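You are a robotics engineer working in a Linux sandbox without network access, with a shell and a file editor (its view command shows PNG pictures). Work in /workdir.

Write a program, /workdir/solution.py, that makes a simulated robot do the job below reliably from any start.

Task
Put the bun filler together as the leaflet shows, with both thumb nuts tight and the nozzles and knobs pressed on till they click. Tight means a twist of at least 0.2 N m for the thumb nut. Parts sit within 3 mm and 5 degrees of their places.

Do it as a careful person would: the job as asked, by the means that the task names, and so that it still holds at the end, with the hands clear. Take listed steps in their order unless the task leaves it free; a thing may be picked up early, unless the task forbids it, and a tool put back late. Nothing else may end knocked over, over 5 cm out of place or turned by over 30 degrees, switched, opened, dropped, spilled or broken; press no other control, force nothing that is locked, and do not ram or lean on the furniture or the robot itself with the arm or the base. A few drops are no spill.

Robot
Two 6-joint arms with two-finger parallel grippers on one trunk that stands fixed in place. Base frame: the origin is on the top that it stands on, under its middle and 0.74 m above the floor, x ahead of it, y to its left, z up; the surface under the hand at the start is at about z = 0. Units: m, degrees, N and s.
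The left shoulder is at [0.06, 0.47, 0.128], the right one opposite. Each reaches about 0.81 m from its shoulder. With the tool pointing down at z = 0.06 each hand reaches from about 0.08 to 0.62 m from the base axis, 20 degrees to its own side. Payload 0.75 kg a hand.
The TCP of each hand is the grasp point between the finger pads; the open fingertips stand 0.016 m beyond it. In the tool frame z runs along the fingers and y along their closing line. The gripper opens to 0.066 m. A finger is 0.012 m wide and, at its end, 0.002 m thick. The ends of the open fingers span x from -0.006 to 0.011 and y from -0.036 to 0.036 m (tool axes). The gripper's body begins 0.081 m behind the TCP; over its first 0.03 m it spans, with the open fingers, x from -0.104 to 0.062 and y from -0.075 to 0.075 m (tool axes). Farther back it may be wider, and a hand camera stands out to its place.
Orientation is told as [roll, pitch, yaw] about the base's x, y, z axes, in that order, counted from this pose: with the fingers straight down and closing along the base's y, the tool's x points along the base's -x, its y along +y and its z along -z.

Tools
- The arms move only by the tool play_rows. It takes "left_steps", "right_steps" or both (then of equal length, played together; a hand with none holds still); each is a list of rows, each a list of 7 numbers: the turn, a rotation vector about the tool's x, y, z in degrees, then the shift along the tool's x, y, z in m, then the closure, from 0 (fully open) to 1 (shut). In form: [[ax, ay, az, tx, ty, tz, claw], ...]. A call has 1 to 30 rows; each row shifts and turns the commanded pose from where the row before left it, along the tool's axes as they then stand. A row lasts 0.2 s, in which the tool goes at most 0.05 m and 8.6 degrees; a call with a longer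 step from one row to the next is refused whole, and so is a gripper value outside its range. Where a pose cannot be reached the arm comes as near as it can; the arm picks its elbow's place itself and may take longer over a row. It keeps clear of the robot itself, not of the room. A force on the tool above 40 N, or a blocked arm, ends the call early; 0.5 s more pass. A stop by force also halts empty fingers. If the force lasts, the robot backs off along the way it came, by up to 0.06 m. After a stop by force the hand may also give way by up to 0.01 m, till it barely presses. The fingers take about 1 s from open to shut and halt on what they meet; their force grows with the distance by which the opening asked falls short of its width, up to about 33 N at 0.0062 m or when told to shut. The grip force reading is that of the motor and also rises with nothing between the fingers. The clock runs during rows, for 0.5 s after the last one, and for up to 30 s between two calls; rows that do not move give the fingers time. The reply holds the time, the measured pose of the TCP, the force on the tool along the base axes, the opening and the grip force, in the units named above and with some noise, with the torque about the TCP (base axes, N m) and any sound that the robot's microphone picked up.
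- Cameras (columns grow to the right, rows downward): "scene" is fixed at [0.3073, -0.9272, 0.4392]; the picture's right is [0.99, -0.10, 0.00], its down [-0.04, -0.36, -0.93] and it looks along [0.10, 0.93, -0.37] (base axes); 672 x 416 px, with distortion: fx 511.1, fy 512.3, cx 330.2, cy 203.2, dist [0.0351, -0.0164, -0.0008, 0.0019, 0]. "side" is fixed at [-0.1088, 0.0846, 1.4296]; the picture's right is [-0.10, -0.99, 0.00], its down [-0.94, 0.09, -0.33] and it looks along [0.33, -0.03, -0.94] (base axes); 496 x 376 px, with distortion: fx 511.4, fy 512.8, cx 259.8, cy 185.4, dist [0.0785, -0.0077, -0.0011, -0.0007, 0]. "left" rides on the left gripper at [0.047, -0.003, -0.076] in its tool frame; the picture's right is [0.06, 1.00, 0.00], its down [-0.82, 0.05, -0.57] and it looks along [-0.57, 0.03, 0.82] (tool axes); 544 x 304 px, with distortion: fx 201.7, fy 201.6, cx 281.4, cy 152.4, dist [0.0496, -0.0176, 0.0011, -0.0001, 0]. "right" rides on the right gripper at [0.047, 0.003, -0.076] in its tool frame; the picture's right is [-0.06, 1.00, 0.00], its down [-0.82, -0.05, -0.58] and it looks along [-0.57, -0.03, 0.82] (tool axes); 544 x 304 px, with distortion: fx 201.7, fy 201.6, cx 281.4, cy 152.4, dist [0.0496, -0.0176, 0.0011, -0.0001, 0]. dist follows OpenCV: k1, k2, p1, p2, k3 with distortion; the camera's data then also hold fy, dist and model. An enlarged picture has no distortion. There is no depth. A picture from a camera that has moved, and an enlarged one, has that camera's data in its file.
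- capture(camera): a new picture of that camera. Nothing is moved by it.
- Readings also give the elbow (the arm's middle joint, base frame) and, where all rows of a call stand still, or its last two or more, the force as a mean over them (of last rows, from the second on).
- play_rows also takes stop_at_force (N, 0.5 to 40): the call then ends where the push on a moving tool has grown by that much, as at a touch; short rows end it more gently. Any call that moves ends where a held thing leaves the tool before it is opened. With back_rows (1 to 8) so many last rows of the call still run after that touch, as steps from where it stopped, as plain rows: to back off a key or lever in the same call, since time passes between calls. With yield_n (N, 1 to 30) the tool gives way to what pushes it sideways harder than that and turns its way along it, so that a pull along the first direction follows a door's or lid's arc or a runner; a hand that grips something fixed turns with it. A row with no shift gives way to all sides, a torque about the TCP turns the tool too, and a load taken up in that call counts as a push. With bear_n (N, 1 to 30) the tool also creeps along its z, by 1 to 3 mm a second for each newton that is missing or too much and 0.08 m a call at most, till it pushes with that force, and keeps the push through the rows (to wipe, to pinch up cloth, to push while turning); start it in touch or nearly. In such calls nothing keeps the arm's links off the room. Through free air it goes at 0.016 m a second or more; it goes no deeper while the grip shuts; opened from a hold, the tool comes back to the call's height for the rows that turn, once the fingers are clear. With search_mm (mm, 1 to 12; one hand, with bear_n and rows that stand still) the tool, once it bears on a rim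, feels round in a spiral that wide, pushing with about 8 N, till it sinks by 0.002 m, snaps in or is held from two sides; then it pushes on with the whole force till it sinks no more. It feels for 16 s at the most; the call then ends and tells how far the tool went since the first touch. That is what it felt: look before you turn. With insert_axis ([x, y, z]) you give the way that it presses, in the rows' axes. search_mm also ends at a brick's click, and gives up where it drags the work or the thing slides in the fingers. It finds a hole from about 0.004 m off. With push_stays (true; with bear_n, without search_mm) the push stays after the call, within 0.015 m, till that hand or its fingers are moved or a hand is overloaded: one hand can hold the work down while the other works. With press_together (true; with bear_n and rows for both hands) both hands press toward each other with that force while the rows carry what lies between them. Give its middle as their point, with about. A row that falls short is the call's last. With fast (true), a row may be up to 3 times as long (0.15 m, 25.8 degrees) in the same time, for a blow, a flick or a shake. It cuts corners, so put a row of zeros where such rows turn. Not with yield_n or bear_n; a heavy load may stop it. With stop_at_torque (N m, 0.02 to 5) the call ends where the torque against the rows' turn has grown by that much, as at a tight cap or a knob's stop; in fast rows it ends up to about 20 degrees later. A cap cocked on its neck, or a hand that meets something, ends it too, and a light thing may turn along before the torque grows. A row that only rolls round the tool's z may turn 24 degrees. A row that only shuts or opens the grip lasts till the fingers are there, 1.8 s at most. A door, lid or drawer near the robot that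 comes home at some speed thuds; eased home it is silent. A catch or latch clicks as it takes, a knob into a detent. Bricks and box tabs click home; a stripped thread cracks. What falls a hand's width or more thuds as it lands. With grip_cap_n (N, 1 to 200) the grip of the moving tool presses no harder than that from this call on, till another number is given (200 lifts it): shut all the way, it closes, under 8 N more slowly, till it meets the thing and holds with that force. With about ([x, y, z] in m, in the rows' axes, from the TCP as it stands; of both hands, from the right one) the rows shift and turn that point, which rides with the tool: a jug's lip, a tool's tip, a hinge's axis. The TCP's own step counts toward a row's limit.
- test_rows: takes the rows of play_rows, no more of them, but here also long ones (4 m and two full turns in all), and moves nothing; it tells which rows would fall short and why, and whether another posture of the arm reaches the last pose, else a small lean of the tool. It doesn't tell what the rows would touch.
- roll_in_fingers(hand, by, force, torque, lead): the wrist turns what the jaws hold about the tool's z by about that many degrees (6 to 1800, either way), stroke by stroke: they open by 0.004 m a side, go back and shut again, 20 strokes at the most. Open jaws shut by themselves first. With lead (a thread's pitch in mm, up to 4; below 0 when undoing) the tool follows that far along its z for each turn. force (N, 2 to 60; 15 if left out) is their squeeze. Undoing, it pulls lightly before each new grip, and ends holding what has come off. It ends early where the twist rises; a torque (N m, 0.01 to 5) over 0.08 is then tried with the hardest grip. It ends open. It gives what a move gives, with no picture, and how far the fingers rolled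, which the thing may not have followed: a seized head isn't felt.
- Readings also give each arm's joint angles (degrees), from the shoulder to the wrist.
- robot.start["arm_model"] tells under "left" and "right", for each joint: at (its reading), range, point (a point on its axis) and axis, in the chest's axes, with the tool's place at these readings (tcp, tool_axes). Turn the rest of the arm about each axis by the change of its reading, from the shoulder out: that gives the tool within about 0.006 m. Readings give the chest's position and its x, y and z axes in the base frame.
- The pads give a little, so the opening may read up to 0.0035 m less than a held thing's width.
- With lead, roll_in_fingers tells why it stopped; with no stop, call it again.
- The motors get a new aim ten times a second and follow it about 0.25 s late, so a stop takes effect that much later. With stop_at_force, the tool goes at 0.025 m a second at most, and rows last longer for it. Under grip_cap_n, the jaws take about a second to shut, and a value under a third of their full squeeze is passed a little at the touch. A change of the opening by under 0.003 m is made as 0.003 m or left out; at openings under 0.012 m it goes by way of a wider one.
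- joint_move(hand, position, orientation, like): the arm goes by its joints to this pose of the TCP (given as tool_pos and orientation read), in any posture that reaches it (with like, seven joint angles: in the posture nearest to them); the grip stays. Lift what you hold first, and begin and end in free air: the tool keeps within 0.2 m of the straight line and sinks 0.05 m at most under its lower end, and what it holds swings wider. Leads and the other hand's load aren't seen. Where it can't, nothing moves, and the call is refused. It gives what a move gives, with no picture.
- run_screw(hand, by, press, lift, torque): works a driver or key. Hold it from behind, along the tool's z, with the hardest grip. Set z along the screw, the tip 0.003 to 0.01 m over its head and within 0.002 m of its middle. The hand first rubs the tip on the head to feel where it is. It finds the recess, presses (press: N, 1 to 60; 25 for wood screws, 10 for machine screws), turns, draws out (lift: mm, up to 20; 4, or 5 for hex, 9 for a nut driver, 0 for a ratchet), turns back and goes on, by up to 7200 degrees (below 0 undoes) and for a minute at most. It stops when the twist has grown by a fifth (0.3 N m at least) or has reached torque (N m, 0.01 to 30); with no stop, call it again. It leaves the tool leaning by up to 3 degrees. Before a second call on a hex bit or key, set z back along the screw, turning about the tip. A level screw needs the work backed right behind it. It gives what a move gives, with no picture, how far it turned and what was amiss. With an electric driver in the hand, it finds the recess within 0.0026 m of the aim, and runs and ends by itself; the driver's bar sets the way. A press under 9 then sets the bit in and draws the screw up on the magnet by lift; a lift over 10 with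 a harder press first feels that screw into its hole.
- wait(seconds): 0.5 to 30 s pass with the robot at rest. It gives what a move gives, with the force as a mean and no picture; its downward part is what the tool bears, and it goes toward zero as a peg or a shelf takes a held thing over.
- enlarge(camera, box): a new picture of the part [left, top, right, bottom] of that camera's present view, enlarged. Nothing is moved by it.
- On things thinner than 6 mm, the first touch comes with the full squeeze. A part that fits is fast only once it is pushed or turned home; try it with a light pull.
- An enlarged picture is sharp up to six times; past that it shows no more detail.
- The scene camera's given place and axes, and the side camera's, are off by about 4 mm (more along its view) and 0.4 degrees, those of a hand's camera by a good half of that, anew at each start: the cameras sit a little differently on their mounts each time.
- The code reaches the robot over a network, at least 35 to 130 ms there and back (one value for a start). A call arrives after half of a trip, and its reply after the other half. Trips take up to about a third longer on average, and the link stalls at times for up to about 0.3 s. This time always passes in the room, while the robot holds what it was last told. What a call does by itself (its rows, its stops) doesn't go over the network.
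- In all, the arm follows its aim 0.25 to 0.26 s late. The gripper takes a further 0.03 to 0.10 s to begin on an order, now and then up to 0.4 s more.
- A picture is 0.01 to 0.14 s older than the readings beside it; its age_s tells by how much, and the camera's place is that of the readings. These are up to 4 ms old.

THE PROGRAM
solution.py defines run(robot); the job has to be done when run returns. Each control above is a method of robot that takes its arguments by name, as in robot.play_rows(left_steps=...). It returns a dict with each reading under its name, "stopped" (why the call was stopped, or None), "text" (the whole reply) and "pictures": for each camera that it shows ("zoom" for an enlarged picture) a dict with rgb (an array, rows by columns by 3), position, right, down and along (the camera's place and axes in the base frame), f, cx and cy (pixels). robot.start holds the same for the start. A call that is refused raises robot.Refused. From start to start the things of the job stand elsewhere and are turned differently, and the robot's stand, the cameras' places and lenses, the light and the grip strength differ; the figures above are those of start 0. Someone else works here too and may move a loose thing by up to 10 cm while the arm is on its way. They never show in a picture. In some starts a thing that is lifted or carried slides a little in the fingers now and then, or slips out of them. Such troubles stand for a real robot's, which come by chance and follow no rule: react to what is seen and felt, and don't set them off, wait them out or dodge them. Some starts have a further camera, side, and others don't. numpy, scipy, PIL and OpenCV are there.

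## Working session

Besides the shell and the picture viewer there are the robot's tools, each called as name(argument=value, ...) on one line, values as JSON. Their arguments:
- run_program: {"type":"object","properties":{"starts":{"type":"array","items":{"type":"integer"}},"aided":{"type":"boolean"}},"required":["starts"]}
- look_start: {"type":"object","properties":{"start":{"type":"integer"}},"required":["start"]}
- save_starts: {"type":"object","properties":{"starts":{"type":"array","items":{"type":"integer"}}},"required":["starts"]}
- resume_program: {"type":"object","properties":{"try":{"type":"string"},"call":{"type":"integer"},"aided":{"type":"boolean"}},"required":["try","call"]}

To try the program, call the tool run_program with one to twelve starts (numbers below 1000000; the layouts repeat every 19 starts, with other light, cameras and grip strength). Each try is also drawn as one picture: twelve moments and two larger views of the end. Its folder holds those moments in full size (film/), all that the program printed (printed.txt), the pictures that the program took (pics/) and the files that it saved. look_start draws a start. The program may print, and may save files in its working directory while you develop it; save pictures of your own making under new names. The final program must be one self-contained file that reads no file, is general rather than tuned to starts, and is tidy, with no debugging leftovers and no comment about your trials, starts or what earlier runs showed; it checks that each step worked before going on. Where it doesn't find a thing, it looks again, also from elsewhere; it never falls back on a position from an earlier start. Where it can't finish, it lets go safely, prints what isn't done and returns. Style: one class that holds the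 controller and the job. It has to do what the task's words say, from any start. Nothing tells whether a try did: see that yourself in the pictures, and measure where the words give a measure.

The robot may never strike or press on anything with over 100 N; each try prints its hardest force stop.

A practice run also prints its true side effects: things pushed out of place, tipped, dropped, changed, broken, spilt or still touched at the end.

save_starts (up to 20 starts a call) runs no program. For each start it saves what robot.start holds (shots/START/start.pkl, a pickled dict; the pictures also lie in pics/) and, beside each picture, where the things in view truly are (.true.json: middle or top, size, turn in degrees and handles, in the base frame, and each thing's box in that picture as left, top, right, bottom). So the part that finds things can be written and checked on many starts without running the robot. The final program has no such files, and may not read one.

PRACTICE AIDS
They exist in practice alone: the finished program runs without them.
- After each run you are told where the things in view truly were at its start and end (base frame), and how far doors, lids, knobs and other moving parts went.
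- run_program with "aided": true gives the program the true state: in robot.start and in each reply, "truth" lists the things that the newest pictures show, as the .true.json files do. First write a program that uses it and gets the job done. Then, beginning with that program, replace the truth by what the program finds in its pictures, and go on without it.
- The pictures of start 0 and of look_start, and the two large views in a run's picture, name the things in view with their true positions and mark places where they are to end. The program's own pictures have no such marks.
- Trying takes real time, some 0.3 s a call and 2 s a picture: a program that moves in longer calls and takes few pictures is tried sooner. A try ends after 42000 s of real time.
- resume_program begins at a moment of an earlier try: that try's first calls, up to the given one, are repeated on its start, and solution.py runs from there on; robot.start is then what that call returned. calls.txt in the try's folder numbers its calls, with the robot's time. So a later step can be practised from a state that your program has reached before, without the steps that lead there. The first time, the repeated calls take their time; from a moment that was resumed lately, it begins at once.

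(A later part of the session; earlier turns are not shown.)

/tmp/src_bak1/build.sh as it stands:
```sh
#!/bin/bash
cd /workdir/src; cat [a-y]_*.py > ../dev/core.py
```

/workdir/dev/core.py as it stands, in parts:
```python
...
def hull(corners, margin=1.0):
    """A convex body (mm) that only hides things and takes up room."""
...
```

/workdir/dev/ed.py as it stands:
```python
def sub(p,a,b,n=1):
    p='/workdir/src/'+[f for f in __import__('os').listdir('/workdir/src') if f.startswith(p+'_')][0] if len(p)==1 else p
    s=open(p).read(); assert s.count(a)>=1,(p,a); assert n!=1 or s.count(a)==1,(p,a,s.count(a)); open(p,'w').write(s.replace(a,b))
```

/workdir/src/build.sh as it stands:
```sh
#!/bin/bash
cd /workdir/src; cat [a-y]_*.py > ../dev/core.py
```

```bash
cd /workdir; cat src/e_looking.py src/f_searching.py src/g_planning.py
```

```text
    # ------------------------------------------------------------ looking

    def enlarge(self, camera, box):
        return self.robot.enlarge(camera=camera, box=[int(round(edge)) for edge in box])["pictures"]["zoom"]

    def look(self, camera, focus=None, wide=True):
        """A view with a tile of the whole picture and one that just holds the focus points."""
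        lens = self.robot.start["pictures"][camera]
        size = np.array(lens["rgb"].shape[1::-1])
        boxes = [(0, 0, *size)] if wide else []
        if focus is not None:
            seen = moved(inverse(self.camera(camera)), focus)
            uv = seen[:, :2] / np.maximum(seen[:, 2:], 0.02) * lens["f"] + (lens["cx"], lens["cy"])
            half = np.clip((uv.max(0) - uv.min(0)) / 2 + 14, (60, 40), size / 2)
            middle = np.clip((uv.max(0) + uv.min(0)) / 2, half, size - half)
            boxes.append((*(middle - half), *(middle + half)))
        tiles = [tile_of(self.enlarge(camera, box), white_of(lens)) for box in boxes]
        fingers = [([FINGER], self.tool(hand) @ T) for hand in HANDS for T in finger_poses(self.opening(hand))]
        return Record(camera=camera, pose=self.camera(camera), tiles=tiles, bodies=fingers)

    def camera(self, camera):
        if camera in HANDS:
            return self.tool(camera) @ self.arms[camera].mount
        return camera_pose(self.robot.start["pictures"][camera])

    def viewpoints(self, hand, point, distance, tilts=(-20, 0, 15, 30), margin=0.035):
        """Clear postures from which the hand's camera sees the point, just past the fingertips."""
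        tilt, turn = (a.ravel() * DEG for a in np.meshgrid(tilts, np.arange(0, 360, 15)))
        sight = self.arms[hand].mount[:3, 3] + distance * np.array([-0.27, 0, 0.96])
        q = joints_for(hand, shift(*point) @ spin(Z, turn) @ spin(Y, -tilt) @ DOWN @ shift(*-sight))
        q = q[joint_room(q) > 4 * DEG]
        q = q[self.clearance(hand, q, hand_points(FULL_OPENING)) > margin]
        return q[tool_at(hand, q)[:, Z, 3] > 0.125]

    # ------------------------------------------------------------ calibrating

    def measure_mount(self, hand):
        """Places the hand's camera by where it sees the open fingertips."""
        arm, tool = self.arms[hand], self.tool(hand)
        view = self.look(hand, moved(tool, OPEN_FINGERTIPS[0].edges(None)[0]))
        view.bodies = []
        found = seek(view, OPEN_FINGERTIPS, tool, doubt(4, 0.2))
        if found.quality > 0.7:
            arm.mount = inverse(found.pose) @ view.pose
        return found.quality > 0.7

    def find_standing(self, views, shapes, stance, corners, turns):
        """The place on the table that most of the views agree on for a big body, or None."""
        votes = []
        for view in views:
            fits = []
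            for _, T in sweep(view, shapes, spin(Z, turns) @ stance, grid(*corners, 0.01), 4)[:4]:
                eye = doubt(5, 3 if view.camera in HANDS else 0.4, inverse(T) @ view.pose)
                fits.append(seek(view, shapes, T, eye + doubt((8, 8, 0.1), (0.05, 0.05, 3), inverse(stance))))
            found = max(fits, key=lambda f: f.quality * np.sqrt(f.extent))
            votes.append((found.quality * np.sqrt(found.extent), found.pose @ inverse(stance), found.quality))

        def support(T):
            gaps = [untwist(inverse(T) @ other) for _, other, _ in votes]
            return sum(vote[0] for vote, gap in zip(votes, gaps) if length(gap[:2]) < 0.05 and abs(gap[5]) < 0.2)

        _, T, quality = max(votes, key=lambda vote: support(vote[1]))
        return shift(*T[:2, 3], 0) @ spin(Z, heading(T)) if quality > 0.25 else None

    def calibrate(self):
        """Finds each arm's joint offsets and camera mount, and the base, from views of the base."""
        spread = np.r_[np.tile(np.r_[np.array([1, 0.7, 0.7, 2.5, 2, 2.5]) * DEG, [0.5 * MM] * 3, [0.3 * DEG] * 3], 2),
                       12 * MM, 12 * MM, 3 * DEG]
        state, covariance, sightings = np.zeros(27), np.diag(spread ** 2), []
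        base, mounts = self.base, {hand: self.arms[hand].mount for hand in HANDS}

        def unpack(x, hand):
            own = x[..., 12 * HANDS.index(hand):][..., :12]
            return (own[..., :6], GRIP @ twist(own[..., 6:]) @ inverse(GRIP) @ mounts[hand],
                    base @ shift(x[..., 24], x[..., 25], 0) @ spin(Z, x[..., 26]))

        def misfit(hand, q, seen):
            offset, mount, where = unpack(np.vstack([state, state + 1e-6 * np.eye(27)]), hand)
            miss = untwist(inverse(tool_at(hand, q + offset) @ mount @ seen) @ where)
            return miss[0], (miss[1:] - miss[0]).T / 1e-6

        for hand in HANDS:
            visited = []
            for number in range(12):
                q = self.calibration_posture(hand, number, visited)
                if q is None:
                    continue
                visited.append(q)
                self.travel(hand, tool_at(hand, q))
                view = self.look(hand, moved(self.base, BASE_FEATURES))
                q = joints_for(hand, self.read_pose(hand))
                rates = misfit(hand, q, inverse(view.pose) @ self.base)[1]
                expected = rates @ covariance @ rates.T + doubt(2, 0.5)
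                found = seek(view, BASE, self.base, expected, [b for b in self.bodies() if b[0] is not BASE])
                if found.quality < 0.25 or found.extent < 300:
                    continue
                seen = inverse(view.pose) @ found.pose
                noise = 2 * np.linalg.inv(found.information + np.eye(6)) + doubt(0.4, 0.1, inverse(seen))
                sightings.append((hand, q, seen, np.linalg.inv(noise)))
                for _ in range(5):
                    information, pull = np.diag(spread ** -2), -state / spread ** 2
                    for *sighting, weight in sightings:
                        miss, rates = misfit(*sighting)
                        weight = weight / (1 + (miss @ weight @ miss / 15 if len(sightings) > 2 else 0))
                        information, pull = information + rates.T @ weight @ rates, pull - rates.T @ weight @ miss
                    covariance = np.linalg.inv(information)
                    state = state + covariance @ pull
                for name, arm in self.arms.items():
                    arm.offset, arm.mount, self.base = unpack(state, name)
                if sum(sighting[0] == hand for sighting in sightings) >= 9:
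                    break
            if sum(sighting[0] == hand for sighting in sightings) < 4:
                raise RuntimeError(f"the {hand} camera sees too little of the filler's base")

    def calibration_posture(self, hand, number, visited):
        """A posture that sees the base and is as unlike those visited as can be."""
        aims = moved(self.base, np.array([(0.06, 0, 0.04), (0, 0, 0.05)]))
        distances = ((0.32, 0.28), (0.26, 0.3), (0.17, 0.21, 0.25))[min(number // 2, 2)]
        q = np.vstack([self.viewpoints(hand, aim, distance) for aim in aims for distance in distances])
        if not len(q):
            return None
        weight = np.array([3, 2, 1.5, 1.5, 1.5, 0.6])
        travel = length((q - self.joints(hand)) * weight)
        novelty = np.min([length((q - other) * weight) for other in visited], 0) if visited else 0
        return q[np.argmax(novelty - 0.3 * travel)]

    def get_bearings(self):
        """Finds the base and the leaflet, from other places too if need be, and calibrates the arms."""
        for hand, arm in self.arms.items():
            arm.offset = np.zeros(6)
            self.set_opening(hand, FULL_OPENING)
            self.measure_mount(hand)
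        views = [self.look(hand) for hand in HANDS]
        for hand in HANDS:
            self.move_clear(hand, self.home(hand))
        middle = np.array([(x, y, z) for x in (0.2, 0.75) for y in (-0.35, 0.4) for z in (0, 0.2)])
        views += [self.look(camera, middle, wide=False) for camera in ("scene", "side")
                  if camera in self.robot.start["pictures"]]
        for hand in HANDS * 2:
            base = self.find_standing(views, BASE, np.eye(4), BASE_PLACES, np.arange(0, 360, 6) * DEG)
            leaflet = self.find_standing(views, LEAFLET_BOARD, LEAFLET_LEAN, LEAFLET_PLACES,
                                         np.arange(-30, 31, 3) * DEG)
            if base is not None and leaflet is not None:
                self.base, self.leaflet = base, leaflet
                self.calibrate()
                self.oriented = True
                return
            place = self.random.uniform((0.22, 0.05, 0.27), (0.3, 0.2, 0.31)) * (1, np.sign(SHOULDER[hand][Y]), 1)
            self.travel(hand, shift(*place) @ spin(Y, -10 * DEG) @ DOWN)
            views.append(self.look(hand))
        raise RuntimeError("the filler's base or the leaflet is not to be seen")

    # ------------------------------------------------------------ searching

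    def lacks(self, kind):
        """Whether fewer parts of that kind are accounted for than the leaflet needs."""
        return sum(thing.kind is kind for thing in self.things) < sum(step.kind is kind for step in STEPS)

    def missing(self):
        return [kind for kind in KINDS.values() if self.lacks(kind)]

    def lose(self, thing, where, reason):
        self.things = [other for other in self.things if other is not thing]
        self.last_seen = where[:2, 3]
        raise RuntimeError(f"the {thing.kind.name} {reason}")

    def resting_spots(self, step):
        """Points on the table and on the filler's deck."""
        spots = grid(*TABLE, step)
        on_deck = BASE[0].distance(moved(inverse(self.base), spots + (0, 0, 0.02))) < 0
        spots[on_deck, Z] = DECK * MM
        return spots

    def overlooked(self, hand, q, points):
        """How well, from 0 to 1, the hand's camera sees each point from this posture."""
        tool = tool_at(hand, q)
        camera = tool @ self.arms[hand].mount
        seen, rays = moved(inverse(camera), points), camera[:3, 3] - points
        good = np.clip((0.6 - length(rays)) / 0.22, 0, 1) * np.clip((unit(rays)[:, Z] - 0.5) / 0.25, 0, 1)
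        good *= (np.abs(seen[:, :2]) < seen[:, 2:] * (1.15, 0.62)).all(1)
        fingers = [([FINGER], tool @ T) for T in finger_poses(FULL_OPENING)]
        good[good > 0] *= in_sight(camera[:3, 3], points[good > 0], fingers + self.bodies(self.things))
        return cv2.blur(good[None], (3, 1))[0] * good

    def search(self, looks=18):
        """Looks over the table, first where a part was last seen, until no part is missing."""
        cells = self.resting_spots(0.025) + (0, 0, 0.01)
        cells = cells[self.gaps(cells, self.things) > 5 * MM]
        middle, spread = (np.mean(TABLE, 0), 0.5) if self.last_seen is None else (self.last_seen, 0.11)
        wish = 0.01 + np.exp(-(length(cells[:, :2] - middle) / spread) ** 2)
        aims = grid((0.1, -0.39), (0.65, 0.45), 0.13) + (*self.random.uniform(-0.02, 0.02, 2), 0)
        options = [(hand, q) for hand in HANDS for aim in aims
                   for q in self.viewpoints(hand, aim, 0.3, (-15, 5, 25))[::3]]
        sights = np.array([self.overlooked(hand, q, cells) for hand, q in options])
        for _ in range(looks):
            if not self.missing():
                break
            best = np.argmax(sights @ wish / [8 + np.abs(q - self.joints(hand)).max() for hand, q in options])
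            hand, q = options[best]
            wish, sights[best] = wish * (1 - 0.85 * sights[best]), 0
            self.travel(hand, tool_at(hand, q))
            self.set_opening(hand, FULL_OPENING)
            self.spot(self.look(hand))
        self.last_seen = None
        corners = [moved(T, shape.box) for shapes, T in self.bodies() if shapes is not STANDS for shape in shapes]
        self.area = ConvexHull(np.vstack(corners)[:, :2] if self.area is None
                               else np.vstack([np.vstack(corners)[:, :2], self.area.points[self.area.vertices]]))

    def spot(self, view):
        """Takes a closer look at everything in a wide view that may be a missing part."""
        spots = self.resting_spots(0.004)
        rays = view.pose[:3, 3] - spots
        spots = spots[(length(rays) < 0.58) & (unit(rays)[:, Z] > 0.5)]
        colours = {kind.colour for kind in self.missing()}
        options = [guess for kind in KINDS.values() if kind.colour in colours
                   for guess in guesses(view, kind, spots, view.bodies + self.bodies())
                   if guess.score > 0.3 and colour_share(view, kind, guess.pose) > 0.4]
        unlikely = 0.15 if self.last_seen is None else 0.04
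        options.sort(key=lambda guess: unlikely * (guess.stance > 0) - guess.score)
        for guess in options[:]:
            if not self.missing() or guess.score < 0.42 + unlikely * (guess.stance > 0):
                break
            if any(guess is other for other in options) and self.may_stand(view, guess.kind, guess.pose):
                rivals = [other for other in options if length(other.middle - guess.middle) < 0.025]
                options = [other for other in options if length(other.middle - guess.middle) >= 0.025]
                self.identify(view.camera, {(other.kind.name, other.stance): other for other in rivals[::-1]}.values())

    def may_stand(self, view, kind, T):
        """Whether a part at T would be clear of all that is known, and mostly in sight."""
        points = moved(T, kind.skin[::len(kind.skin) // 60 + 1])
        return (np.percentile(self.gaps(points), 15) > -3 * MM and self.gaps(middle_of(kind, T)[None])[0] > 3 * MM
                and in_sight(view.pose[:3, 3], points, view.bodies + self.bodies()).mean() > 0.65)

    def identify(self, camera, rivals):
        """Notes the part that an enlarged picture shows best, if it shows any of the rivals well."""
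        rivals = sorted(rivals, key=lambda guess: -guess.score)[:6]
        view = self.look(camera, np.vstack([moved(guess.pose, guess.kind.frame) for guess in rivals]), False)
        fits = [(guess, self.examine(view, guess.kind, guess.pose, 4, self.bodies())) for guess in rivals]
        guess, found = max(fits, key=lambda o: o[1].quality * o[1].extent ** 0.15 * (0.87 if o[0].stance else 1))
        if found.quality > 0.45 and self.lacks(guess.kind) and self.may_stand(view, guess.kind, found.pose):
            self.things.append(Record(kind=guess.kind, pose=at_rest(guess.kind, found.pose), state="loose"))

    @staticmethod
    def examine(view, kind, T, millimetres, bodies):
        """Fits a resting part; the quality counts its colour as well as its outline."""
        found = seek(view, kind.shapes, T, table_doubt(kind, T, millimetres), bodies)
        found.quality *= min(colour_share(view, kind, found.pose, bodies) / 0.65, 1)
        return found

    # ------------------------------------------------------------ choosing grasps
    #
    # A site is a pose of the part, with the heights that it is lifted through there.  A hold is a
    # hand and the angle between that hand and the part's axis; it stays the same during a move.

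    @staticmethod
    def site(kind, place, heights=(0, 0.025), care=1.0):
        turns = np.arange(0, 360, 15 if kind.turned else 180) * DEG
        tools = place @ spin(Z, turns)[:, None] @ kind.holds
        tilt = np.arctan2(-tools[..., Z, X], -tools[..., Z, Z]) / DEG
        usable = (tilt > -43) & (tilt < 53) & (np.abs(tools[..., Z, Y]) < 0.1)
        ways = lift(np.array(heights))
        costs = np.full((2, *usable.shape), np.inf)
        for cost, hand in zip(costs, HANDS):
            q = joints_for(hand, ways[:, None] @ tools[usable])
            strain = care * (stretch(q).max(0) + (np.where(tilt[usable] < 0, 1.5, 1) * (tilt[usable] - 3) / 22) ** 2)
            strain += np.maximum(8 - joint_room(q).min(0) / DEG, 0) ** 2 / 25 + (np.abs(q[..., 5]).max(0) / 2.4) ** 4
            cost[usable] = np.where(joint_room(q).min(0) > 1 * DEG, 1 + strain, np.inf)
        return Record(place=place, tools=tools, ways=ways, costs=costs, checked={})

    def best_grasp(self, thing, site, hold):
        """The cost and the tool pose of the best way to have that hold at that site."""
        side, lean = divmod(hold, len(thing.kind.holds))
        costs, hand = site.costs[side, :, lean], HANDS[side]
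        points = hand_points(min(thing.kind.width + 0.012, FULL_OPENING))
        best = np.inf, None
        for turn in np.argsort(costs):
            if costs[turn] >= best[0]:
                break
            tools = site.ways @ site.tools[turn, lean]
            gap = self.clearance(hand, joints_for(hand, tools), points, [thing]).min()
            if gap > 1.5 * MM and moved(tools[0], points)[:, Z].min() > 0.8 * MM:
                cost = costs[turn] + (max(0.014 - gap, 0) / 0.007) ** 2
                best = min(best, (cost, site.tools[turn, lean]), key=lambda option: option[0])
        return best

    def rolling_grasp(self, nut, seat):
        """The hand, the tool pose and the stroke with which a mere roll of the wrist turns a nut best."""
        tilts = grid((-18, -18), (19, 19), 3) * DEG
        tools = seat @ lift(nut.kind.grip) @ twist(np.c_[0 * tilts, tilts]) @ DOWN @ lift(-GRIP[Z, 3])
        options = []
        for hand in HANDS:
            q, above = joints_for(hand, lift(np.array([[0], [0.04]])) @ tools) * (1, 1, 1, 1, 1, 0)
            strain = 2 * stretch(q) + (length(tilts) / (11 * DEG)) ** 2
            options += [(strain[i], hand, q[i]) for i in np.flatnonzero(joint_room([q, above]).min(0) > 1 * DEG)]
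        rolls, points, best = np.arange(-160, 161, 4) * DEG, hand_points(NUT_OPENING), (np.inf, None, None, None)
        for strain, hand, q in sorted(options, key=lambda option: option[0]):
            if strain + 1 > best[0]:
                break
            postures = q + np.outer(rolls, np.eye(6)[5])
            free = np.abs(tool_at(hand, postures)[:, Z, Y]) < np.sin(8 * DEG)
            free[free] = self.clearance(hand, postures[free], points, [nut]) > 3 * MM
            room = distance_transform_edt(np.r_[False, free, False])[1:-1].clip(max=16) - 1
            middle = np.argmax(room - 0.1 * np.abs(rolls))
            if room[middle] > 2 and strain + 15 / room[middle] < best[0]:
                best = strain + 15 / room[middle], hand, tool_at(hand, postures[middle]), 8 * DEG * room[middle]
        if best[1] is None:
            raise RuntimeError("there is no room to turn the thumb nut")
        return best[1:]

    def free_places(self, thing, stance, count=14):
        """Poses, well spread over the table, where the thing could be put down with room around it."""
        kind = thing.kind
        turns = np.arange(0, 360 if kind.turned else 180, 30) if stance[Z, Z] ** 2 < 0.9 or not kind.turned else [0]
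        spots = grid((0.13, -0.4), (0.5, 0.41), 0.025)
        spots = spots[self.outside(spots) < -0.01]
        places = pose(place=spots)[:, None] @ spin(Z, np.array(turns) * DEG) @ stance
        outline = kind.skin[::len(kind.skin) // 40]
        room = self.gaps(moved(places, outline), [thing], 0.06).min(-1)
        merit = np.minimum(room.max(1), 0.05) - 0.1 * length(spots - (0.26, 0, 0))
        found = []
        for _ in range(count):
            best = merit.argmax()
            found += list(places[best, room[best] > max(0.016, min(room[best].max() - 0.01, 0.035))])
            merit[length(spots - spots[best]) < 0.07] = -np.inf
        return found

    def seat_site(self, step):
        heights = np.linspace(0, step.over + 0.022, 4)
        return self.site(step.kind, self.base @ step.seat, heights, 2 if step.finish == "click" else 1.5)

    def plan(self, thing, step):
        """The first move on the cheapest way to the seat, straight or by way of the table."""
        kind = thing.kind
        sites = [self.site(kind, thing.pose, (0, 0.025, 0.05)), self.seat_site(step)]
        best = self.cheapest_way(thing, sites)
        if best is None or best.cost > 6.5:
            nearness = kind.stances[:, Z, Z] - thing.pose[Z, Z]
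            sites += [self.site(kind, place) for stance in kind.stances[nearness > -0.1]
                      for place in self.free_places(thing, stance)]
            best = self.cheapest_way(thing, sites)
        return best

    def cheapest_way(self, thing, sites):
        count = len(sites)
        costs = np.array([site.costs.min(1).ravel() for site in sites])
        while True:
            for number, site in enumerate(sites):
                for hold, (cost, _) in site.checked.items():
                    costs[number, hold] = cost
            graph = np.zeros((count + costs.shape[1],) * 2)
            graph[:count, count:] = np.where(np.isfinite(costs), costs, 0)
            total, after = dijkstra(graph, directed=False, indices=1, return_predecessors=True)
            if not np.isfinite(total[0]):
                return None
            way = [0]
            while way[-1] != 1:
                way.append(after[way[-1]])
            links = [(sites[min(pair)], max(pair) - count) for pair in zip(way, way[1:])]
            if all(hold in site.checked for site, hold in links):
                (source, hold), (target, _) = links[:2]
                return Record(thing=thing, cost=total[0], hand=HANDS[hold // len(thing.kind.holds)], hold=hold,
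                              take=source.checked[hold][1], put=target.checked[hold][1],
                              place=None if target is sites[1] else target.place)
            for site, hold in links:
                if hold not in site.checked:
                    site.checked[hold] = self.best_grasp(thing, site, hold)
```

```bash
cd /workdir; cat src/h_handling.py
```

```text
    # ------------------------------------------------------------ measuring parts

    def locate(self, hand, thing, millimetres):
        """Looks at a loose thing and corrects its pose."""
        corners = moved(thing.pose, thing.kind.frame)
        view = self.look(hand, np.vstack([corners + millimetres * MM, corners - millimetres * MM]), wide=False)
        found = self.examine(view, thing.kind, thing.pose, millimetres, self.bodies([thing]))
        if found.quality < 0.3:
            self.lose(thing, thing.pose, "is not where it was")
        thing.pose = at_rest(thing.kind, found.pose)

    def measure_hold(self, hand, view=None):
        """Corrects where the held part sits in the fingers."""
        self.check_hold(hand)
        arm, expected = self.arms[hand], self.held_pose(hand)
        kind, pads, bodies = arm.held.kind, inverse(arm.hold) @ GRIP, self.bodies()
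        view = view or self.look(hand, moved(expected, kind.frame), wide=False)
        found = fit(view, kind.shapes, expected, doubt((1.2, 0.5, 1.2), (0.7, 2, 0.7), pads), bodies)
        slid = seek(view, kind.shapes, expected, doubt((3, 0.5, 4), (1, 7, 1), pads), bodies)
        found = slid if slid.quality > found.quality + 0.06 else found
        if found.quality > 0.3:
            arm.hold = inverse(self.tool(hand)) @ found.pose

    def seated(self):
        return [thing for thing in self.things if thing.state == "seated"]

    def measure_filler(self, hand, view, near):
        """The filler's pose as this view has it, measured best near that pose on the filler."""
        arm = self.arms[hand]
        filler = BASE + [placed(thing.kind.shapes[0], thing.pose) for thing in self.seated()]
        bodies = [(thing.kind.shapes, thing.pose) for thing in self.things if thing.state == "loose"]
        bodies += [(arm.held.kind.shapes, self.held_pose(hand))] if arm.held else []
        found = seek(view, filler, self.base, doubt(2, 0.4, near), bodies)
        if found.quality < 0.3:
            shifted = seek(view, filler, self.base, doubt((8, 8, 2), (0.4, 0.4, 2), near), bodies)
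            found = shifted if shifted.quality > found.quality + 0.08 else found
        if found.quality < 0.2:
            self.oriented = False
            raise RuntimeError("the filler's base is not where it was")
        slip = untwist(inverse(self.base @ near) @ found.pose @ near) * (0.5, 0.5, 0, 0, 0, 0.5)
        self.base = self.base @ near @ twist(slip) @ inverse(near)
        return found.pose

    def measure_seat(self, hand, step, view):
        """Where the step's seat is, from the filler as it stands and from the parts that lead there."""
        arm, seated, filler = self.arms[hand], self.seated(), self.measure_filler(hand, view, step.seat)
        held = [(arm.held.kind.shapes, self.held_pose(hand))] if arm.held else []
        seat, tops = pose(place=(filler @ step.seat)[:3, 3]) @ spin(Z, heading(filler)), []
        for mate in seated:
            if mate.kind.name == step.mate and length((mate.pose - step.seat)[:2, 3]) < 0.03:
                bodies = [(thing.kind.shapes, filler @ thing.pose) for thing in seated if thing is not mate]
                seen = fit(view, mate.kind.shapes, filler @ mate.pose, doubt((0.7, 0.7, 0.2), 0.5), bodies + held)
                tops.append((inverse(seat) @ seen.pose @ lift(mate.kind.height))[:2, 3])
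        if tops:
            turn = np.arctan((tops[1] - tops[0])[Y] / (tops[1] - tops[0])[X]) if len(tops) == 2 else 0
            seat = seat @ shift(*np.mean(tops, 0), 0) @ spin(Z, turn)
        return seat

    def line_up(self, hand, step):
        """Measures the held part and its seat in one picture; gives the seat."""
        corners = step.kind.frame * (1.2, 1.2, 1)
        mouth = moved(self.base @ step.seat @ lift(step.gate), step.kind.shapes[0].box * (1.2, 1.2, 0))
        view = self.look(hand, np.vstack([moved(self.held_pose(hand), corners), mouth]))
        self.measure_hold(hand, view)
        return self.measure_seat(hand, step, view)

    def placement(self, hand, thing, step):
        """Looks at a released part from aside; gives its pose against its seat."""
        kind, seat = thing.kind, self.base @ step.seat
        middle, bodies = middle_of(kind, seat), self.bodies([thing])
        reach = length(kind.shapes[0].box[0] - kind.shapes[0].box[-1]) / 2
        postures = np.vstack([self.viewpoints(hand, middle, distance + reach, (0, 15, 30), 0.025)
                              for distance in (0.13, 0.18)])

        def merit(q):
            tool = tool_at(hand, q)
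            view = Record(pose=tool @ self.arms[hand].mount,
                          bodies=[([FINGER], tool @ T) for T in finger_poses(FULL_OPENING)])
            ray = view.pose[:3, 3] - middle
            return (outline(view, kind.shapes, seat, bodies)[2].sum() * length(ray[:2]) / length(ray) ** 2
                    / (2 + np.abs(q - self.joints(hand)).max()))

        if len(postures):
            self.travel(hand, tool_at(hand, max(postures[::len(postures) // 40 + 1], key=merit)))
            self.set_opening(hand, FULL_OPENING)
        view = self.look(hand, moved(seat, kind.frame * 1.3))
        thing.state, thing.pose = "loose", seat
        filler = self.measure_filler(hand, view, step.seat)
        seat = filler @ step.seat
        bodies = [(BASE, filler)] + [(other.kind.shapes, filler @ other.pose) for other in self.seated()]
        found = fit(view, kind.shapes, seat, doubt((0.5, 0.5, 1.5), (1, 1, 0.5)), bodies)
        raised = seek(view, kind.shapes, seat @ lift(4 * MM), doubt((1, 1, 5), (3, 3, 1)), bodies)
        found = raised if raised.quality > found.quality + 0.06 else found
        if found.quality * min(colour_share(view, kind, found.pose, bodies) / 0.65, 1) < 0.3:
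            self.seat_empty = True
            self.lose(thing, seat, "is not at its seat")
        error, sight = inverse(seat) @ found.pose, unit((inverse(seat) @ view.pose)[:3, 3] - (0, 0, kind.height / 2))
        depth = middle_of(kind, error)[:2] @ sight[:2] / max(sight[:2] @ sight[:2], 0.3)
        return shift(*-sight * np.clip(depth, -6 * MM, 6 * MM)) @ error

    # ------------------------------------------------------------ taking and leaving parts

    def check_hold(self, hand):
        arm = self.arms[hand]
        thing, opening = arm.held, self.opening(hand) + 1.3 * MM
        if opening < max(thing.kind.width - 4.5 * MM, 3 * MM) or "left the tool" in (self.reply["stopped"] or ""):
            arm.held = None
            self.lose(thing, self.tool(hand), "is not between the fingers")

    def reach_for(self, hand, thing, tool, opening):
        """Brings the open fingers round a part, looking at it twice on the way; gives the tool pose."""
        grasp = inverse(thing.pose) @ tool
        top = moved(thing.pose, thing.kind.skin)[:, Z].max() - (tool @ GRIP)[Z, 3]
        self.set_opening(hand, opening)
        self.travel(hand, self.above(hand, tool, top + 0.04))
        self.locate(hand, thing, 6)
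        self.settle(hand, lift(top + 0.009) @ thing.pose @ grasp, (2, 3), 3)
        self.locate(hand, thing, 1.5)
        self.settle(hand, thing.pose @ grasp, (1.8, 1.3))
        return thing.pose @ grasp

    def grip(self, move):
        hand, thing, kind, arm = move.hand, move.thing, move.thing.kind, self.arms[move.hand]
        self.reach_for(hand, thing, move.take, kind.width + 0.013)
        self.set_opening(hand, 0, 2)
        hold = inverse(self.tool(hand)) @ thing.pose
        arm.hold = shift(0, -(hold @ lift(kind.grip))[Y, 3], 0) @ hold
        arm.held, arm.move, thing.state = thing, move, "held"
        self.check_hold(hand)
        if self.opening(hand) > kind.width + 3 * MM:
            self.release(hand, thing.pose)
            self.lose(thing, thing.pose, "is not what the fingers closed on")

    def withdraw(self, hand):
        """Lifts the tool straight up, until what it holds is free of the filler."""
        arm, rise = self.arms[hand], 0.025
        for step in STEPS if arm.held else ():
            place = (inverse(self.base @ step.seat) @ self.held_pose(hand))[:3, 3]
            if step.kind is arm.held.kind and length(place[:2]) < 0.012:
                rise = max(step.over + 0.015 - place[Z], 0.01)
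        self.drive(hand, self.raised(hand, self.tool(hand), self.tool(hand)[Z, 3] + rise), 0.4)

    def holding_at(self, hand, place):
        """The tool pose that has the held part at place, turned as nearly as may be as planned."""
        arm = self.arms[hand]
        turn = heading(inverse(place) @ arm.move.put @ arm.hold)
        if not arm.held.kind.turned:
            turn = np.round(turn / np.pi) * np.pi
        return place @ spin(Z, turn) @ inverse(arm.hold)

    def height(self, hand, place):
        return self.held_pose(hand)[Z, 3] - place[Z, 3]

    def release(self, hand, place):
        """Opens the fingers and lifts them clear of the part."""
        arm = self.arms[hand]
        thing, top = arm.held, moved(self.held_pose(hand), arm.held.kind.skin)[:, Z].max()
        thing.state, thing.pose, arm.held = "loose", place, None
        self.set_opening(hand, thing.kind.width + 0.011, 2)
        self.glide(hand, lift(top + 0.02 - (self.tool(hand) @ GRIP)[Z, 3]) @ self.tool(hand))

    def put_down(self, move):
        hand = move.hand
        self.travel(hand, lift(0.02) @ self.holding_at(hand, move.place))
        self.measure_hold(hand)
        self.glide(hand, lift(-2.5 * MM) @ self.holding_at(hand, move.place), 0.2, free=False)
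        self.release(hand, at_rest(move.thing.kind, self.held_pose(hand)))

    def set_aside(self, hand):
        """Puts the held part on a free place of the table."""
        move = self.arms[hand].move
        thing = move.thing
        for stance in sorted(thing.kind.stances, key=lambda T: -T[Z, Z]):
            options = [(*self.best_grasp(thing, self.site(thing.kind, place), move.hold), place)
                       for place in self.free_places(thing, stance, 8)]
            cost, put, place = min(options, key=lambda option: option[0], default=(np.inf, None, None))
            if np.isfinite(cost):
                move.put, move.place = put, place
                return self.put_down(move)
        move.put, move.place = move.take, thing.pose
        self.put_down(move)

    # ------------------------------------------------------------ fitting parts

    def bear(self, hand, target, force):
        """Pushes down from that pose with about so many newtons."""
        ramp = np.linspace(0, force, int(force / 5) + 2)[1:]
        self.follow(hand, [joints_for(hand, target)] * len(ramp), push=ramp, rest=2)

    def press(self, hand, target, force):
        """Pushes ever harder, up to that force or a click, and eases off again."""
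        for push in np.linspace(6, force, int(force / 3.1)):
            if self.clicked or not self.follow(hand, [joints_for(hand, target)], push):
                break
        self.follow(hand, [joints_for(hand, target)] * 2, push=0.5)

    def stir(self, hand, target, radius):
        """Rubs the held part round a small circle while it bears lightly on what stops it."""
        angle = np.arange(1, 13) * np.pi / 3
        radii = radius * np.minimum(np.arange(12)[::-1] / 3, 1)
        circle = shift(radii * np.cos(angle), radii * np.sin(angle), 0) @ target
        self.follow(hand, joints_for(hand, circle), push=1)

    def sink(self, hand, seat, bottom, forces):
        """Lowers the held part to a height over its seat.  False if something holds it up."""
        home, floor = self.holding_at(hand, seat), bottom + 2.5 * MM
        for _ in range(30):
            if self.clicked or self.height(hand, seat) < floor:
                return True
            goal = max(self.height(hand, seat) - 0.01, bottom - 2 * MM)
            self.glide(hand, lift(goal) @ home, 0.25, free=False)
            stuck = self.height(hand, seat)
            if stuck > max(goal + 3 * MM, floor):
                self.stir(hand, lift(max(stuck - 5 * MM, bottom - 2 * MM)) @ home, 1.5 * MM)
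                for force in (*forces, None):
                    if self.clicked or self.height(hand, seat) < max(stuck - 2.5 * MM, floor):
                        break
                    if force is None:
                        return False
                    self.bear(hand, lift(stuck - MM) @ home, force)
        return False

    def insert(self, hand, step):
        """Works the held part down onto its seat, or to the start of its thread; gives the seat."""
        kind = step.kind
        bottom = {"set": 0, "click": CATCH_HEIGHT, "screw": THREAD_LENGTH}[step.finish]
        self.travel(hand, lift(step.over + 0.022) @ self.holding_at(hand, self.base @ step.seat))
        seat = self.line_up(hand, step)
        if step.over > step.gate:
            self.settle(hand, lift(step.over + 6 * MM) @ self.holding_at(hand, seat), (1.8, 3), 3)
        for attempt in range(12):
            if not self.grip_is_sound(hand):
                raise RuntimeError(f"the {kind.name} has shifted too far in the fingers")
            dx, dy, turn = self.random.normal(size=3) * min(attempt // 2, 3) * 0.4
            aim = seat @ shift(dx * MM, dy * MM, 0) @ spin(Z, 0 if kind.turned else turn * DEG)
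            if self.height(hand, seat) > step.gate:
                self.settle(hand, lift(step.gate + 4 * MM) @ self.holding_at(hand, aim), (1.2, 2.5))
            forces = (6,) if kind.top is None or bottom else (9, 15, 21)[:2 + (attempt > 0)]
            if not self.sink(hand, aim, bottom, forces):
                stuck = self.height(hand, seat)
                clear = step.gate + 0.012 if stuck > step.gate - 5 * MM else stuck + 5 * MM
                self.glide(hand, lift(clear) @ self.holding_at(hand, seat), free=False)
                seat = self.line_up(hand, step)
                continue
            if step.finish != "screw":
                force = 28 if step.finish == "click" else 6 if kind.top is None else 16
                self.press(hand, self.holding_at(hand, aim), force)
            return seat
        raise RuntimeError(f"the {kind.name} does not go in")

    def grip_is_sound(self, hand):
        """Whether the held part still sits in the fingers nearly as it was taken."""
        arm = self.arms[hand]
        kind = arm.held.kind
        planned = inverse(kind.holds[arm.move.hold % len(kind.holds)]) @ lift(kind.grip)
        actual = arm.hold @ lift(kind.grip)
        return length((planned - actual)[:3, 3]) < 0.012 and planned[:3, Z] @ actual[:3, Z] > np.cos(20 * DEG)

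    def press_top(self, thing, step, force):
        """Presses on a released part with the fingertips."""
        kind, site = thing.kind, self.seat_site(step)
        upright = np.argsort(kind.holds[:, Z, Z])[:9]
        cost, tool, hand = min(((*self.best_grasp(thing, site, side * len(kind.holds) + lean), hand)
                                for side, hand in enumerate(HANDS) for lean in upright), key=lambda o: o[0])
        if not np.isfinite(cost):
            raise RuntimeError(f"the {kind.name} cannot be reached from above")
        opening, height = kind.top
        touch = inverse(site.place) @ lift(height + 4 * MM - kind.grip) @ tool
        proud = thing.pose[Z, 3] - site.place[Z, 3]
        self.set_opening(hand, opening)
        self.travel(hand, lift(kind.height - height + proud + 0.025) @ site.place @ touch)
        seat = self.measure_seat(hand, step, self.look(hand, moved(thing.pose, kind.frame * 1.5)))
        self.settle(hand, lift(kind.height - height + proud + 7 * MM) @ seat @ touch, (1.3, 2.5), 4)
        self.glide(hand, seat @ touch, 0.25, free=False)
        self.press(hand, seat @ touch, force)
        self.glide(hand, lift(kind.height - height + 0.03) @ seat @ touch)

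    def tighten(self, nut, step):
        """Runs a nut down its stud, stroke by stroke.  True once it has twice withstood a firm twist.

        The pads slip on a tight nut.  No stroke is cut short by a torque stop, since after one the
        wrist swings back and would undo the nut.
        """
        seat = self.base @ step.seat
        hand, home, stroke = self.rolling_grasp(nut, seat)
        height, firm = max(nut.pose[Z, 3] - seat[Z, 3], 0), 0
        nut.pose = at_rest(nut.kind, lift(height) @ seat)
        home = self.reach_for(hand, nut, home @ shift(-1.5 * MM, 0, 0), NUT_OPENING)
        home = lift(height + seat[Z, 3] - nut.pose[Z, 3]) @ home @ spin(Z, -stroke / 2)
        for count in range(int((1.3 * height + 2 * MM) / THREAD_PITCH * 2 * np.pi / stroke)):
            self.roll(hand, -stroke if count else -stroke / 2)
            if length(self.miss(hand, home) * (1, 1, 0.7)) > 3 * MM:
                self.settle(hand, home, (1.5, 2.5), 4)
            self.set_opening(hand, 0)
            if abs(self.opening(hand) - nut.kind.width) > 5 * MM:
                raise RuntimeError("the fingers miss the thumb nut")
            if height > 0.7 * THREAD_LENGTH and count * stroke < 90 * DEG:
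                self.follow(hand, [self.joints(hand)], push=2)
            self.roll(hand, stroke)
            loaded = self.wrist_torque(hand)
            self.set_opening(hand, NUT_OPENING)
            firm += self.wrist_torque(hand) - loaded > TIGHT
            if firm == 2:
                break
        self.roll(hand, -stroke / 2)
        self.glide(hand, self.above(hand, self.tool(hand), 0.035))
        return firm == 2

    # ------------------------------------------------------------ the job

    def fetch(self, step):
        """Gets a part for the step into a hand that can take it to its seat."""
        if self.lacks(step.kind):
            self.search()
        for _ in range(4):
            loose = [thing for thing in self.things if thing.kind is step.kind and thing.state == "loose"]
            on_filler = [thing for thing in loose if moved(thing.pose, thing.kind.skin)[:, Z].min() > 0.02]
            moves = [move for thing in on_filler or loose for move in [self.plan(thing, step)] if move]
            if not moves:
                raise RuntimeError(f"no {step.kind.name} is {'within reach' if loose else 'to be seen'}")
            move = min(moves, key=lambda option: option.cost)
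            self.grip(move)
            self.withdraw(move.hand)
            self.measure_hold(move.hand)
            if move.place is None:
                return
            self.put_down(move)
        raise RuntimeError(f"the {step.kind.name} cannot be brought into a good grip")

    def left_at_seat(self, step):
        """A nut that sits on the step's stud, or a part that was lost over the seat and so may stand there."""
        seat = self.base @ step.seat
        for thing in self.things:
            if thing.state == "loose" and thing.kind is step.kind and step.finish == "screw":
                if length((thing.pose - seat)[:3, 3]) < THREAD_LENGTH + 3 * MM:
                    return thing
        if self.seat_empty or self.last_seen is None or length(self.last_seen - seat[:2, 3]) > 0.03:
            return None
        self.last_seen = None
        self.things.append(Record(kind=step.kind, pose=seat, state="loose"))
        return self.things[-1]

    def carry_out(self, step):
        """Fits one part and makes sure that it is home: by sight, and by its click or its twist."""
        if not self.oriented:
            self.get_bearings()
        thing, tight = self.left_at_seat(step), False
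        if thing is None:
            self.fetch(step)
            thing, self.clicked, self.seat_empty = self.arms[self.hand].held, False, False
            self.release(self.hand, self.insert(self.hand, step))
        for force in (24, 28, 31, None):
            error = self.placement(self.hand, thing, step)
            thing.pose = at_rest(thing.kind, self.base @ step.seat @ error)
            miss = middle_of(thing.kind, error) - middle_of(thing.kind, np.eye(4))
            upright = error[Z, Z] > np.cos(4.2 * DEG)
            home = upright and length(miss[:2]) < 2.5 * MM and miss[Z] < 2.2 * MM
            if home and {"set": True, "click": self.clicked, "screw": tight}[step.finish]:
                thing.state, thing.pose, self.seat_empty = "seated", step.seat, True
                return
            if force and step.finish == "screw" and miss[Z] < THREAD_LENGTH + 3 * MM:
                tight = self.tighten(thing, step)
            elif force and thing.kind.top is not None and miss[Z] < step.gate and (upright or force < 25):
                self.press_top(thing, step, force)
            else:
                raise RuntimeError(f"the {thing.kind.name} is not home")

    def let_go(self):
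        """Gets both hands empty and up."""
        for hand, arm in self.arms.items():
            if not arm.held:
                self.set_opening(hand, min(self.opening(hand) + 0.008, FULL_OPENING))
            if arm.held or self.tool(hand)[Z, 3] < 0.18:
                self.withdraw(hand)
            if arm.held:
                self.set_aside(hand)

    def persist(self, action, *arguments):
        """Tries an action until it works, putting things right after each setback."""
        for attempt in range(ATTEMPTS):
            try:
                if attempt:
                    self.let_go()
                action(*arguments)
                return True
            except (RuntimeError, ValueError, self.robot.Refused) as setback:
                print("Setback:", setback)
        return False

    def work(self):
        done = 0
        if self.persist(self.get_bearings) and self.persist(self.search):
            while done < len(STEPS) and self.persist(self.carry_out, STEPS[done]):
                done += 1
        self.persist(self.park)
        left = [step.kind.name for step in STEPS[done:]]
        print("Not fitted: " + ", ".join(left) if left else "The bun filler is put together.")

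    def park(self):
        self.let_go()
        for hand in HANDS:
            self.move_clear(hand, self.home(hand))


def run(robot):
    BunFillerAssembler(robot).work()
```

```bash
cd /workdir; cat dev/t38.py; echo ------; cat dev/t41.py; echo -----; cat dev/t39.py; echo ----; cat dev/t32.py; echo ----; cat dev/t37.py; echo; cat dev/ed.py; cat sm; nproc
```

```text
from t32 import *
NAME={'pump barrel':'barrel','hopper lid':'lid'}
def full(n):
    s=world(n,0); S={}
    for f in glob.glob(f'/workdir/shots/{n}/pics/*.true.json'):
        for t in json.load(open(f))['things']: S[(t['name'],tuple(t['centre']))]=t
    for (name,c),t in S.items():
        k=KINDS.get(NAME.get(name,name))
        if k is None: continue
        st=k.stances[np.abs(k.stances[:,2,2]-np.cos(t['tilt']*DEG)).argmin()]
        s.things.append(Record(kind=k,state='loose',pose=shift(c[0],c[1],0)@spin(Z,t['yaw']*DEG if (not k.turned or t['tilt']) else 0)@st))
    corners=[moved(T,sh.box) for shapes,T in s.bodies() if shapes is not STANDS for sh in shapes]; s.area=ConvexHull(np.vstack(corners)[:,:2])
    return s
if __name__=='__main__':
  for n in map(int,sys.argv[1:]):
    s=full(n); out=[]; N=len(s.things)
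    for th in list(s.things):
        pts=moved(th.pose,th.kind.skin[::len(th.kind.skin)//60+1]); g=s.gaps(pts,[th])
        if g.min()<4*MM: out.append(f'[{th.kind.name} gap {g.min()/MM:.0f}/{np.percentile(g,15)/MM:.0f}]')
    for i,step in enumerate(STEPS):
        loose=[t for t in s.things if t.kind is step.kind and t.state=='loose']
        ms=[m for t in loose for m in [s.plan(t,step)] if m]
        if ms:
            m=min(ms,key=lambda m:m.cost); m.thing.state='seated'; m.thing.pose=step.seat
            out.append(f'{i}:{m.cost:.0f}{"" if m.place is None else "*"}')
        else:
            out.append(f'{i}:{"NONE" if loose else "-"}')
            if loose: s.things=[t for t in s.things if t is not loose[0]]
            s.things.append(Record(kind=step.kind,state='seated',pose=step.seat))
    print(n,N,' '.join(out),flush=True)
------
from t38 import *
s=full(16); th=[t for t in s.things if t.kind.name=='push bar'][0]; k=th.kind; pts=hand_points(k.width+.012)
for upto in (0,13):
  s.things=[th]+[Record(kind=st.kind,pose=st.seat,state='seated') for st in STEPS[:upto]]
  for off in (0,-20,20,-35,35):
    for side in (0,):
      best=[]
      for hand in HANDS:
        for turn in (0,180):
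            for lean in range(-40,51,5):
                T=th.pose@shift(off*MM,0,k.grip)@spin(X,side*DEG)@spin(Z,turn*DEG)@spin(Y,-lean*DEG)@DOWN@inverse(GRIP)
                q=joints_for(hand,lift(np.array([0,.025,.05]))@T)
                if joint_room(q).min()<DEG: continue
                best.append((round(s.clearance(hand,q,pts,[th]).min()/MM,1),hand[0],lean,round(q[:,2].min()/DEG)))
      print(upto,off,side,[tuple(map(str,b)) for b in sorted(best)[::-1][:3]])
-----
from t38 import *
for n,name in ((16,'push bar'),(13,'outlet valve'),(17,'barrel'),(8,'inlet valve')):
    s=full(n); print(n,show(s.base),show(s.leaflet))
    for th in s.things:
        if th.kind.name==name:
            site=s.site(th.kind,th.pose,(0,.025,.05)); o=[]
            for h in np.flatnonzero(np.isfinite(site.costs.min(1).ravel())):
                c,T=s.best_grasp(th,site,h); o.append((round(float(c),1),round(float(site.costs.min(1).ravel()[h]),1),HANDS[h//72][0],int(h%72*5-175)))
            print('  ',name,show(th.pose),'gap',s.gaps(moved(th.pose,th.kind.skin),[th]).min()/MM,sorted(o)[:6],len(o))
----
from harness import *
import json,glob
def world(n,upto):
    s=BunFillerAssembler.__new__(BunFillerAssembler); s.area=None; s.leaflet=None
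    for f in glob.glob(f'/workdir/shots/{n}/pics/*.true.json'):
        for t in json.load(open(f))['things']:
            if t['name']=='filler base': th=t
    s.base=shift(th['centre'][0]+.004,th['centre'][1],0)@spin(Z,th['yaw']*DEG); s.leaflet=pickle.load(open('/workdir/dev/leaflets.pkl','rb'))[n]
    s.things=[Record(kind=st.kind,pose=st.seat,state='seated') for st in STEPS[:upto]]; return s
if __name__=='__main__':
  for n in range(19):
    out=[]
    for i in map(int,sys.argv[1:]):
        s=world(n,i); step=STEPS[i]; site=s.seat_site(step); th=Record(kind=step.kind); o=[]
        for h in np.flatnonzero(np.isfinite(site.costs.min(1).ravel())):
            c,T=s.best_grasp(th,site,h)
            if T is not None: o.append((c,h,T))
        o.sort(key=lambda x:x[0])
        for c,h,T in o[:2]:
            hand=HANDS[h//72]; q=joints_for(hand,T); r=np.array(s.stroke_range(hand,T@GRIP@inverse(ROLLING_GRIP),.0346))/DEG if step.finish=='screw' else ''
            out.append(f'{i}:{hand[0]} c{c:.1f} lean{(h%72)*5-175} e{q[2]/DEG:.0f} {r}')
    print(n,' | '.join(out))
----
from t32 import *
for n in range(19):
    out=[]
    for i in (7,8):
        s=world(n,i); step=STEPS[i]; th=Record(kind=step.kind); t=time.process_time()
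        try:
            h,T,st=s.rolling_grasp(th,s.base@step.seat)
            q=joints_for(h,T)
            out.append(f'{i}: {h[0]} st{st/DEG:.0f} tilt{T[2,0]/DEG:.0f},{T[2,1]/DEG:.0f} e{q[2]/DEG:.0f} q6 {q[5]/DEG:.0f} {time.process_time()-t:.1f}s')
        except RuntimeError as e: out.append(f'{i}: NONE')
        site=s.seat_site(step); o=[]
        for h in np.flatnonzero(np.isfinite(site.costs.min(1).ravel())):
            c,T=s.best_grasp(th,site,h)
            if T is not None: o.append((c,h,T))
        o.sort(key=lambda x:x[0])
        for c,h,T in o[:1]:
            hand=HANDS[h//72]; q=joints_for(hand,T); out.append(f'put {hand[0]} c{c:.1f} lean{(h%72)*5-175} e{q[2]/DEG:.0f}')
    print(n,(s.base[:2,3]/MM).round(),round(heading(s.base)/DEG),' | '.join(out),flush=True)

def sub(p,a,b,n=1):
    p='/workdir/src/'+[f for f in __import__('os').listdir('/workdir/src') if f.startswith(p+'_')][0] if len(p)==1 else p
    s=open(p).read(); assert s.count(a)>=1,(p,a); assert n!=1 or s.count(a)==1,(p,a,s.count(a)); open(p,'w').write(s.replace(a,b))
#!/bin/bash
# sm RUN START : compact summary of a traced run
./lg $1 $2 | awk '
/STEP/{t=$2; sub(/\]/,"",t); printf "\n%s %s %s:", t, $4, $5}
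/PLAN/{p=$0; sub(/.*\] /,"",p); sub(/ [0-9]+s$/,"",p)}
/ locate /{if(lp!=p){x=p; sub(/ cost/,"",x); sub(/ to seat/,"",x); printf " <%s>", x; lp=p}}
/SINK False/{printf " stuck%s", $7}
/ bear /{b++}
/PRESS/{printf " press(%s,%s)", $4, $5}
/settle False/{printf " ~"}
/STROKES/{printf " strokes%s%s",$4,$5}
/SCREWED/{printf " screwed(%s,%s)", $4, $5}
/STOP/{ if ($0 ~ /torque/) printf " T"; else {x=$0; sub(/.*\): /,"",x); printf " STOP[%s]", substr(x,1,40)}}
/heard/{x=$0; sub(/.*heard: /,"",x); sub(/'"'"'.*/,"",x); printf " *%s*", x}
/PLACED/{x=$0; sub(/.*PLACED [a-z ]*/,"",x); sub(/clicked (True|False)/,"",x); sub(/truth [a-z ]*/,"",x); printf " =%s", x}
/PRINT/{x=$0; sub(/.*PRINT /,"",x); printf " !!%s", x}
/MISSING/{printf " %s %s", $2, substr($0,index($0,"MISSING"))}
/ base /{print}
/DONE|FAILED|Error/{printf "\n%s", $0}
END{print ""}'
2
```

```bash
cd /workdir; PYTHONPATH=dev python - <<'E'
from ed import sub
sub('a','''GRIPPER_BODY = np.vstack([hull([(x, y, z) for x in xs for y in ys for z in zs]).skin for xs, ys, zs in (
''','XX',0) if False else None
sub('b','''GRIPPER_BODY = np.vstack([hull([(x, y, z) for x in xs for y in ys for z in zs]).skin for xs, ys, zs in (
    ((-32, 32), (-75, 75), (-76, -100)), ((32, 62), (-10, 10), (-68, -95)),
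    ((-105, -32), (-23, 23), (-83, -135)), ((-32, 32), (-32, 32), (-100, -215)))])
''','''GRIPPER_BODY = np.vstack([hull([(x, side * y, z) for x, y, z in half for side in (1, -1)]).skin for half in (
    [(way * x, y, z) for x, y, z in ((18, 75, -75), (20, 75, -100), (32, 35, -100)) for way in (1, -1)],
    [(x, 10, z) for x in (32, 63) for z in (-68, -95)],
    [(x, 23, z) for x, z in ((-32, -101), (-93, -89), (-106, -112), (-62, -135), (-32, -130))],
    [(x, 32, z) for x in (-32, 32) for z in (-100, -215)])])
''')
E
bash src/build.sh; cd dev; python t41.py; python t39.py
```

```text
0 0 0 [('2.0', 'r', '-30', '28'), ('-0.3', 'r', '35', '36'), ('-0.5', 'r', '-35', '39')]
0 -20 0 [('3.6', 'r', '-25', '29'), ('3.4', 'r', '25', '23'), ('3.2', 'r', '30', '36')]
0 20 0 [('-1.3', 'r', '-35', '27'), ('-2.3', 'r', '40', '35'), ('-2.4', 'r', '-40', '38')]
0 -35 0 [('5.1', 'r', '-20', '25'), ('4.7', 'r', '25', '34'), ('2.9', 'r', '-25', '37')]
0 35 0 [('-3.1', 'r', '-40', '29'), ('-3.6', 'r', '40', '24'), ('-3.7', 'r', '45', '36')]
13 0 0 [('-5.9', 'r', '45', '49'), ('-6.1', 'r', '-40', '46'), ('-7.6', 'r', '40', '43')]
13 -20 0 [('-4.6', 'r', '25', '23'), ('-5.6', 'r', '-40', '52'), ('-6.5', 'r', '45', '55')]
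13 20 0 [('-1.3', 'r', '-35', '27'), ('-2.3', 'r', '40', '35'), ('-4.5', 'r', '-40', '38')]
13 -35 0 [('-4.2', 'r', '-25', '37'), ('-4.5', 'r', '35', '49'), ('-5.1', 'r', '-30', '45')]
13 35 0 [('-3.1', 'r', '-40', '29'), ('-3.6', 'r', '40', '24'), ('-3.7', 'r', '45', '36')]
16 [401. -30.   0.   0.   0. -90.] [537.43 -62.64   0.     0.     0.    -0.31]
   push bar [496.  23.   0.   0.   0.  95.] gap 16.14168178742436 [(13.4, 10.5, 'r', -30), (inf, 2.6, 'l', 25), (inf, 2.7, 'l', 30), (inf, 3.1, 'l', 20), (inf, 3.2, 'l', 35), (inf, 3.9, 'l', 40)] 21
13 [401. -30.   0.   0.   0. -90.] [532.14 -73.72   0.     0.     0.     0.24]
   outlet valve [510.  83.   0.   0.   0.   0.] gap 10.444880007529223 [(inf, 1.4, 'l', 15), (inf, 1.6, 'l', 20), (inf, 2.0, 'l', 10), (inf, 2.0, 'l', 25), (inf, 2.5, 'l', 30), (inf, 3.1, 'l', 35)] 22
   outlet valve [286.  55.   0.   0.   0.   0.] gap 40.0 [(1.1, 1.0, 'l', 0), (1.1, 1.0, 'l', 5), (1.1, 1.1, 'l', 10), (1.2, 1.2, 'r', 10), (1.3, 1.3, 'l', -5), (1.3, 1.3, 'l', 15)] 38
17 [398. -30.   0.   0.   0. -90.] [547.57 -37.58   0.     0.     0.     1.23]
   barrel [504.  67.   0.   0.   0.   0.] gap 16.789663337390362 [(5.0, 3.8, 'l', 40), (6.0, 4.7, 'l', 45), (6.9, 3.1, 'l', 35), (7.9, 5.6, 'r', 50), (8.4, 5.7, 'l', 50), (9.6, 8.1, 'l', -35)] 22
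   barrel [376. 239.   0.   0.   0.   0.] gap 33.77226726412333 [(1.0, 1.0, 'l', 0), (1.0, 1.0, 'l', 5), (1.1, 1.1, 'l', 10), (1.3, 1.3, 'l', -5), (1.3, 1.3, 'l', 15), (1.6, 1.6, 'l', 20)] 19
8 [383. -40.   0.   0.   0. -89.] [ 554.7  -111.03    0.      0.      0.      0.24]
   inlet valve [492.  69.   0.   0.   0.   0.] gap 39.48397688295973 [(3.3, 3.1, 'l', 35), (3.7, 2.5, 'l', 30), (4.0, 3.8, 'l', 40), (4.2, 1.6, 'l', 20), (4.2, 2.0, 'l', 25), (4.9, 4.8, 'l', 45)] 25
   inlet valve [322. 217.   0.   0.   0.   0.] gap 40.0 [(1.0, 1.0, 'l', 0), (1.0, 1.0, 'l', 5), (1.1, 1.1, 'l', 10), (1.3, 1.3, 'l', -5), (1.3, 1.3, 'l', 15), (1.6, 1.6, 'l', 20)] 21
```

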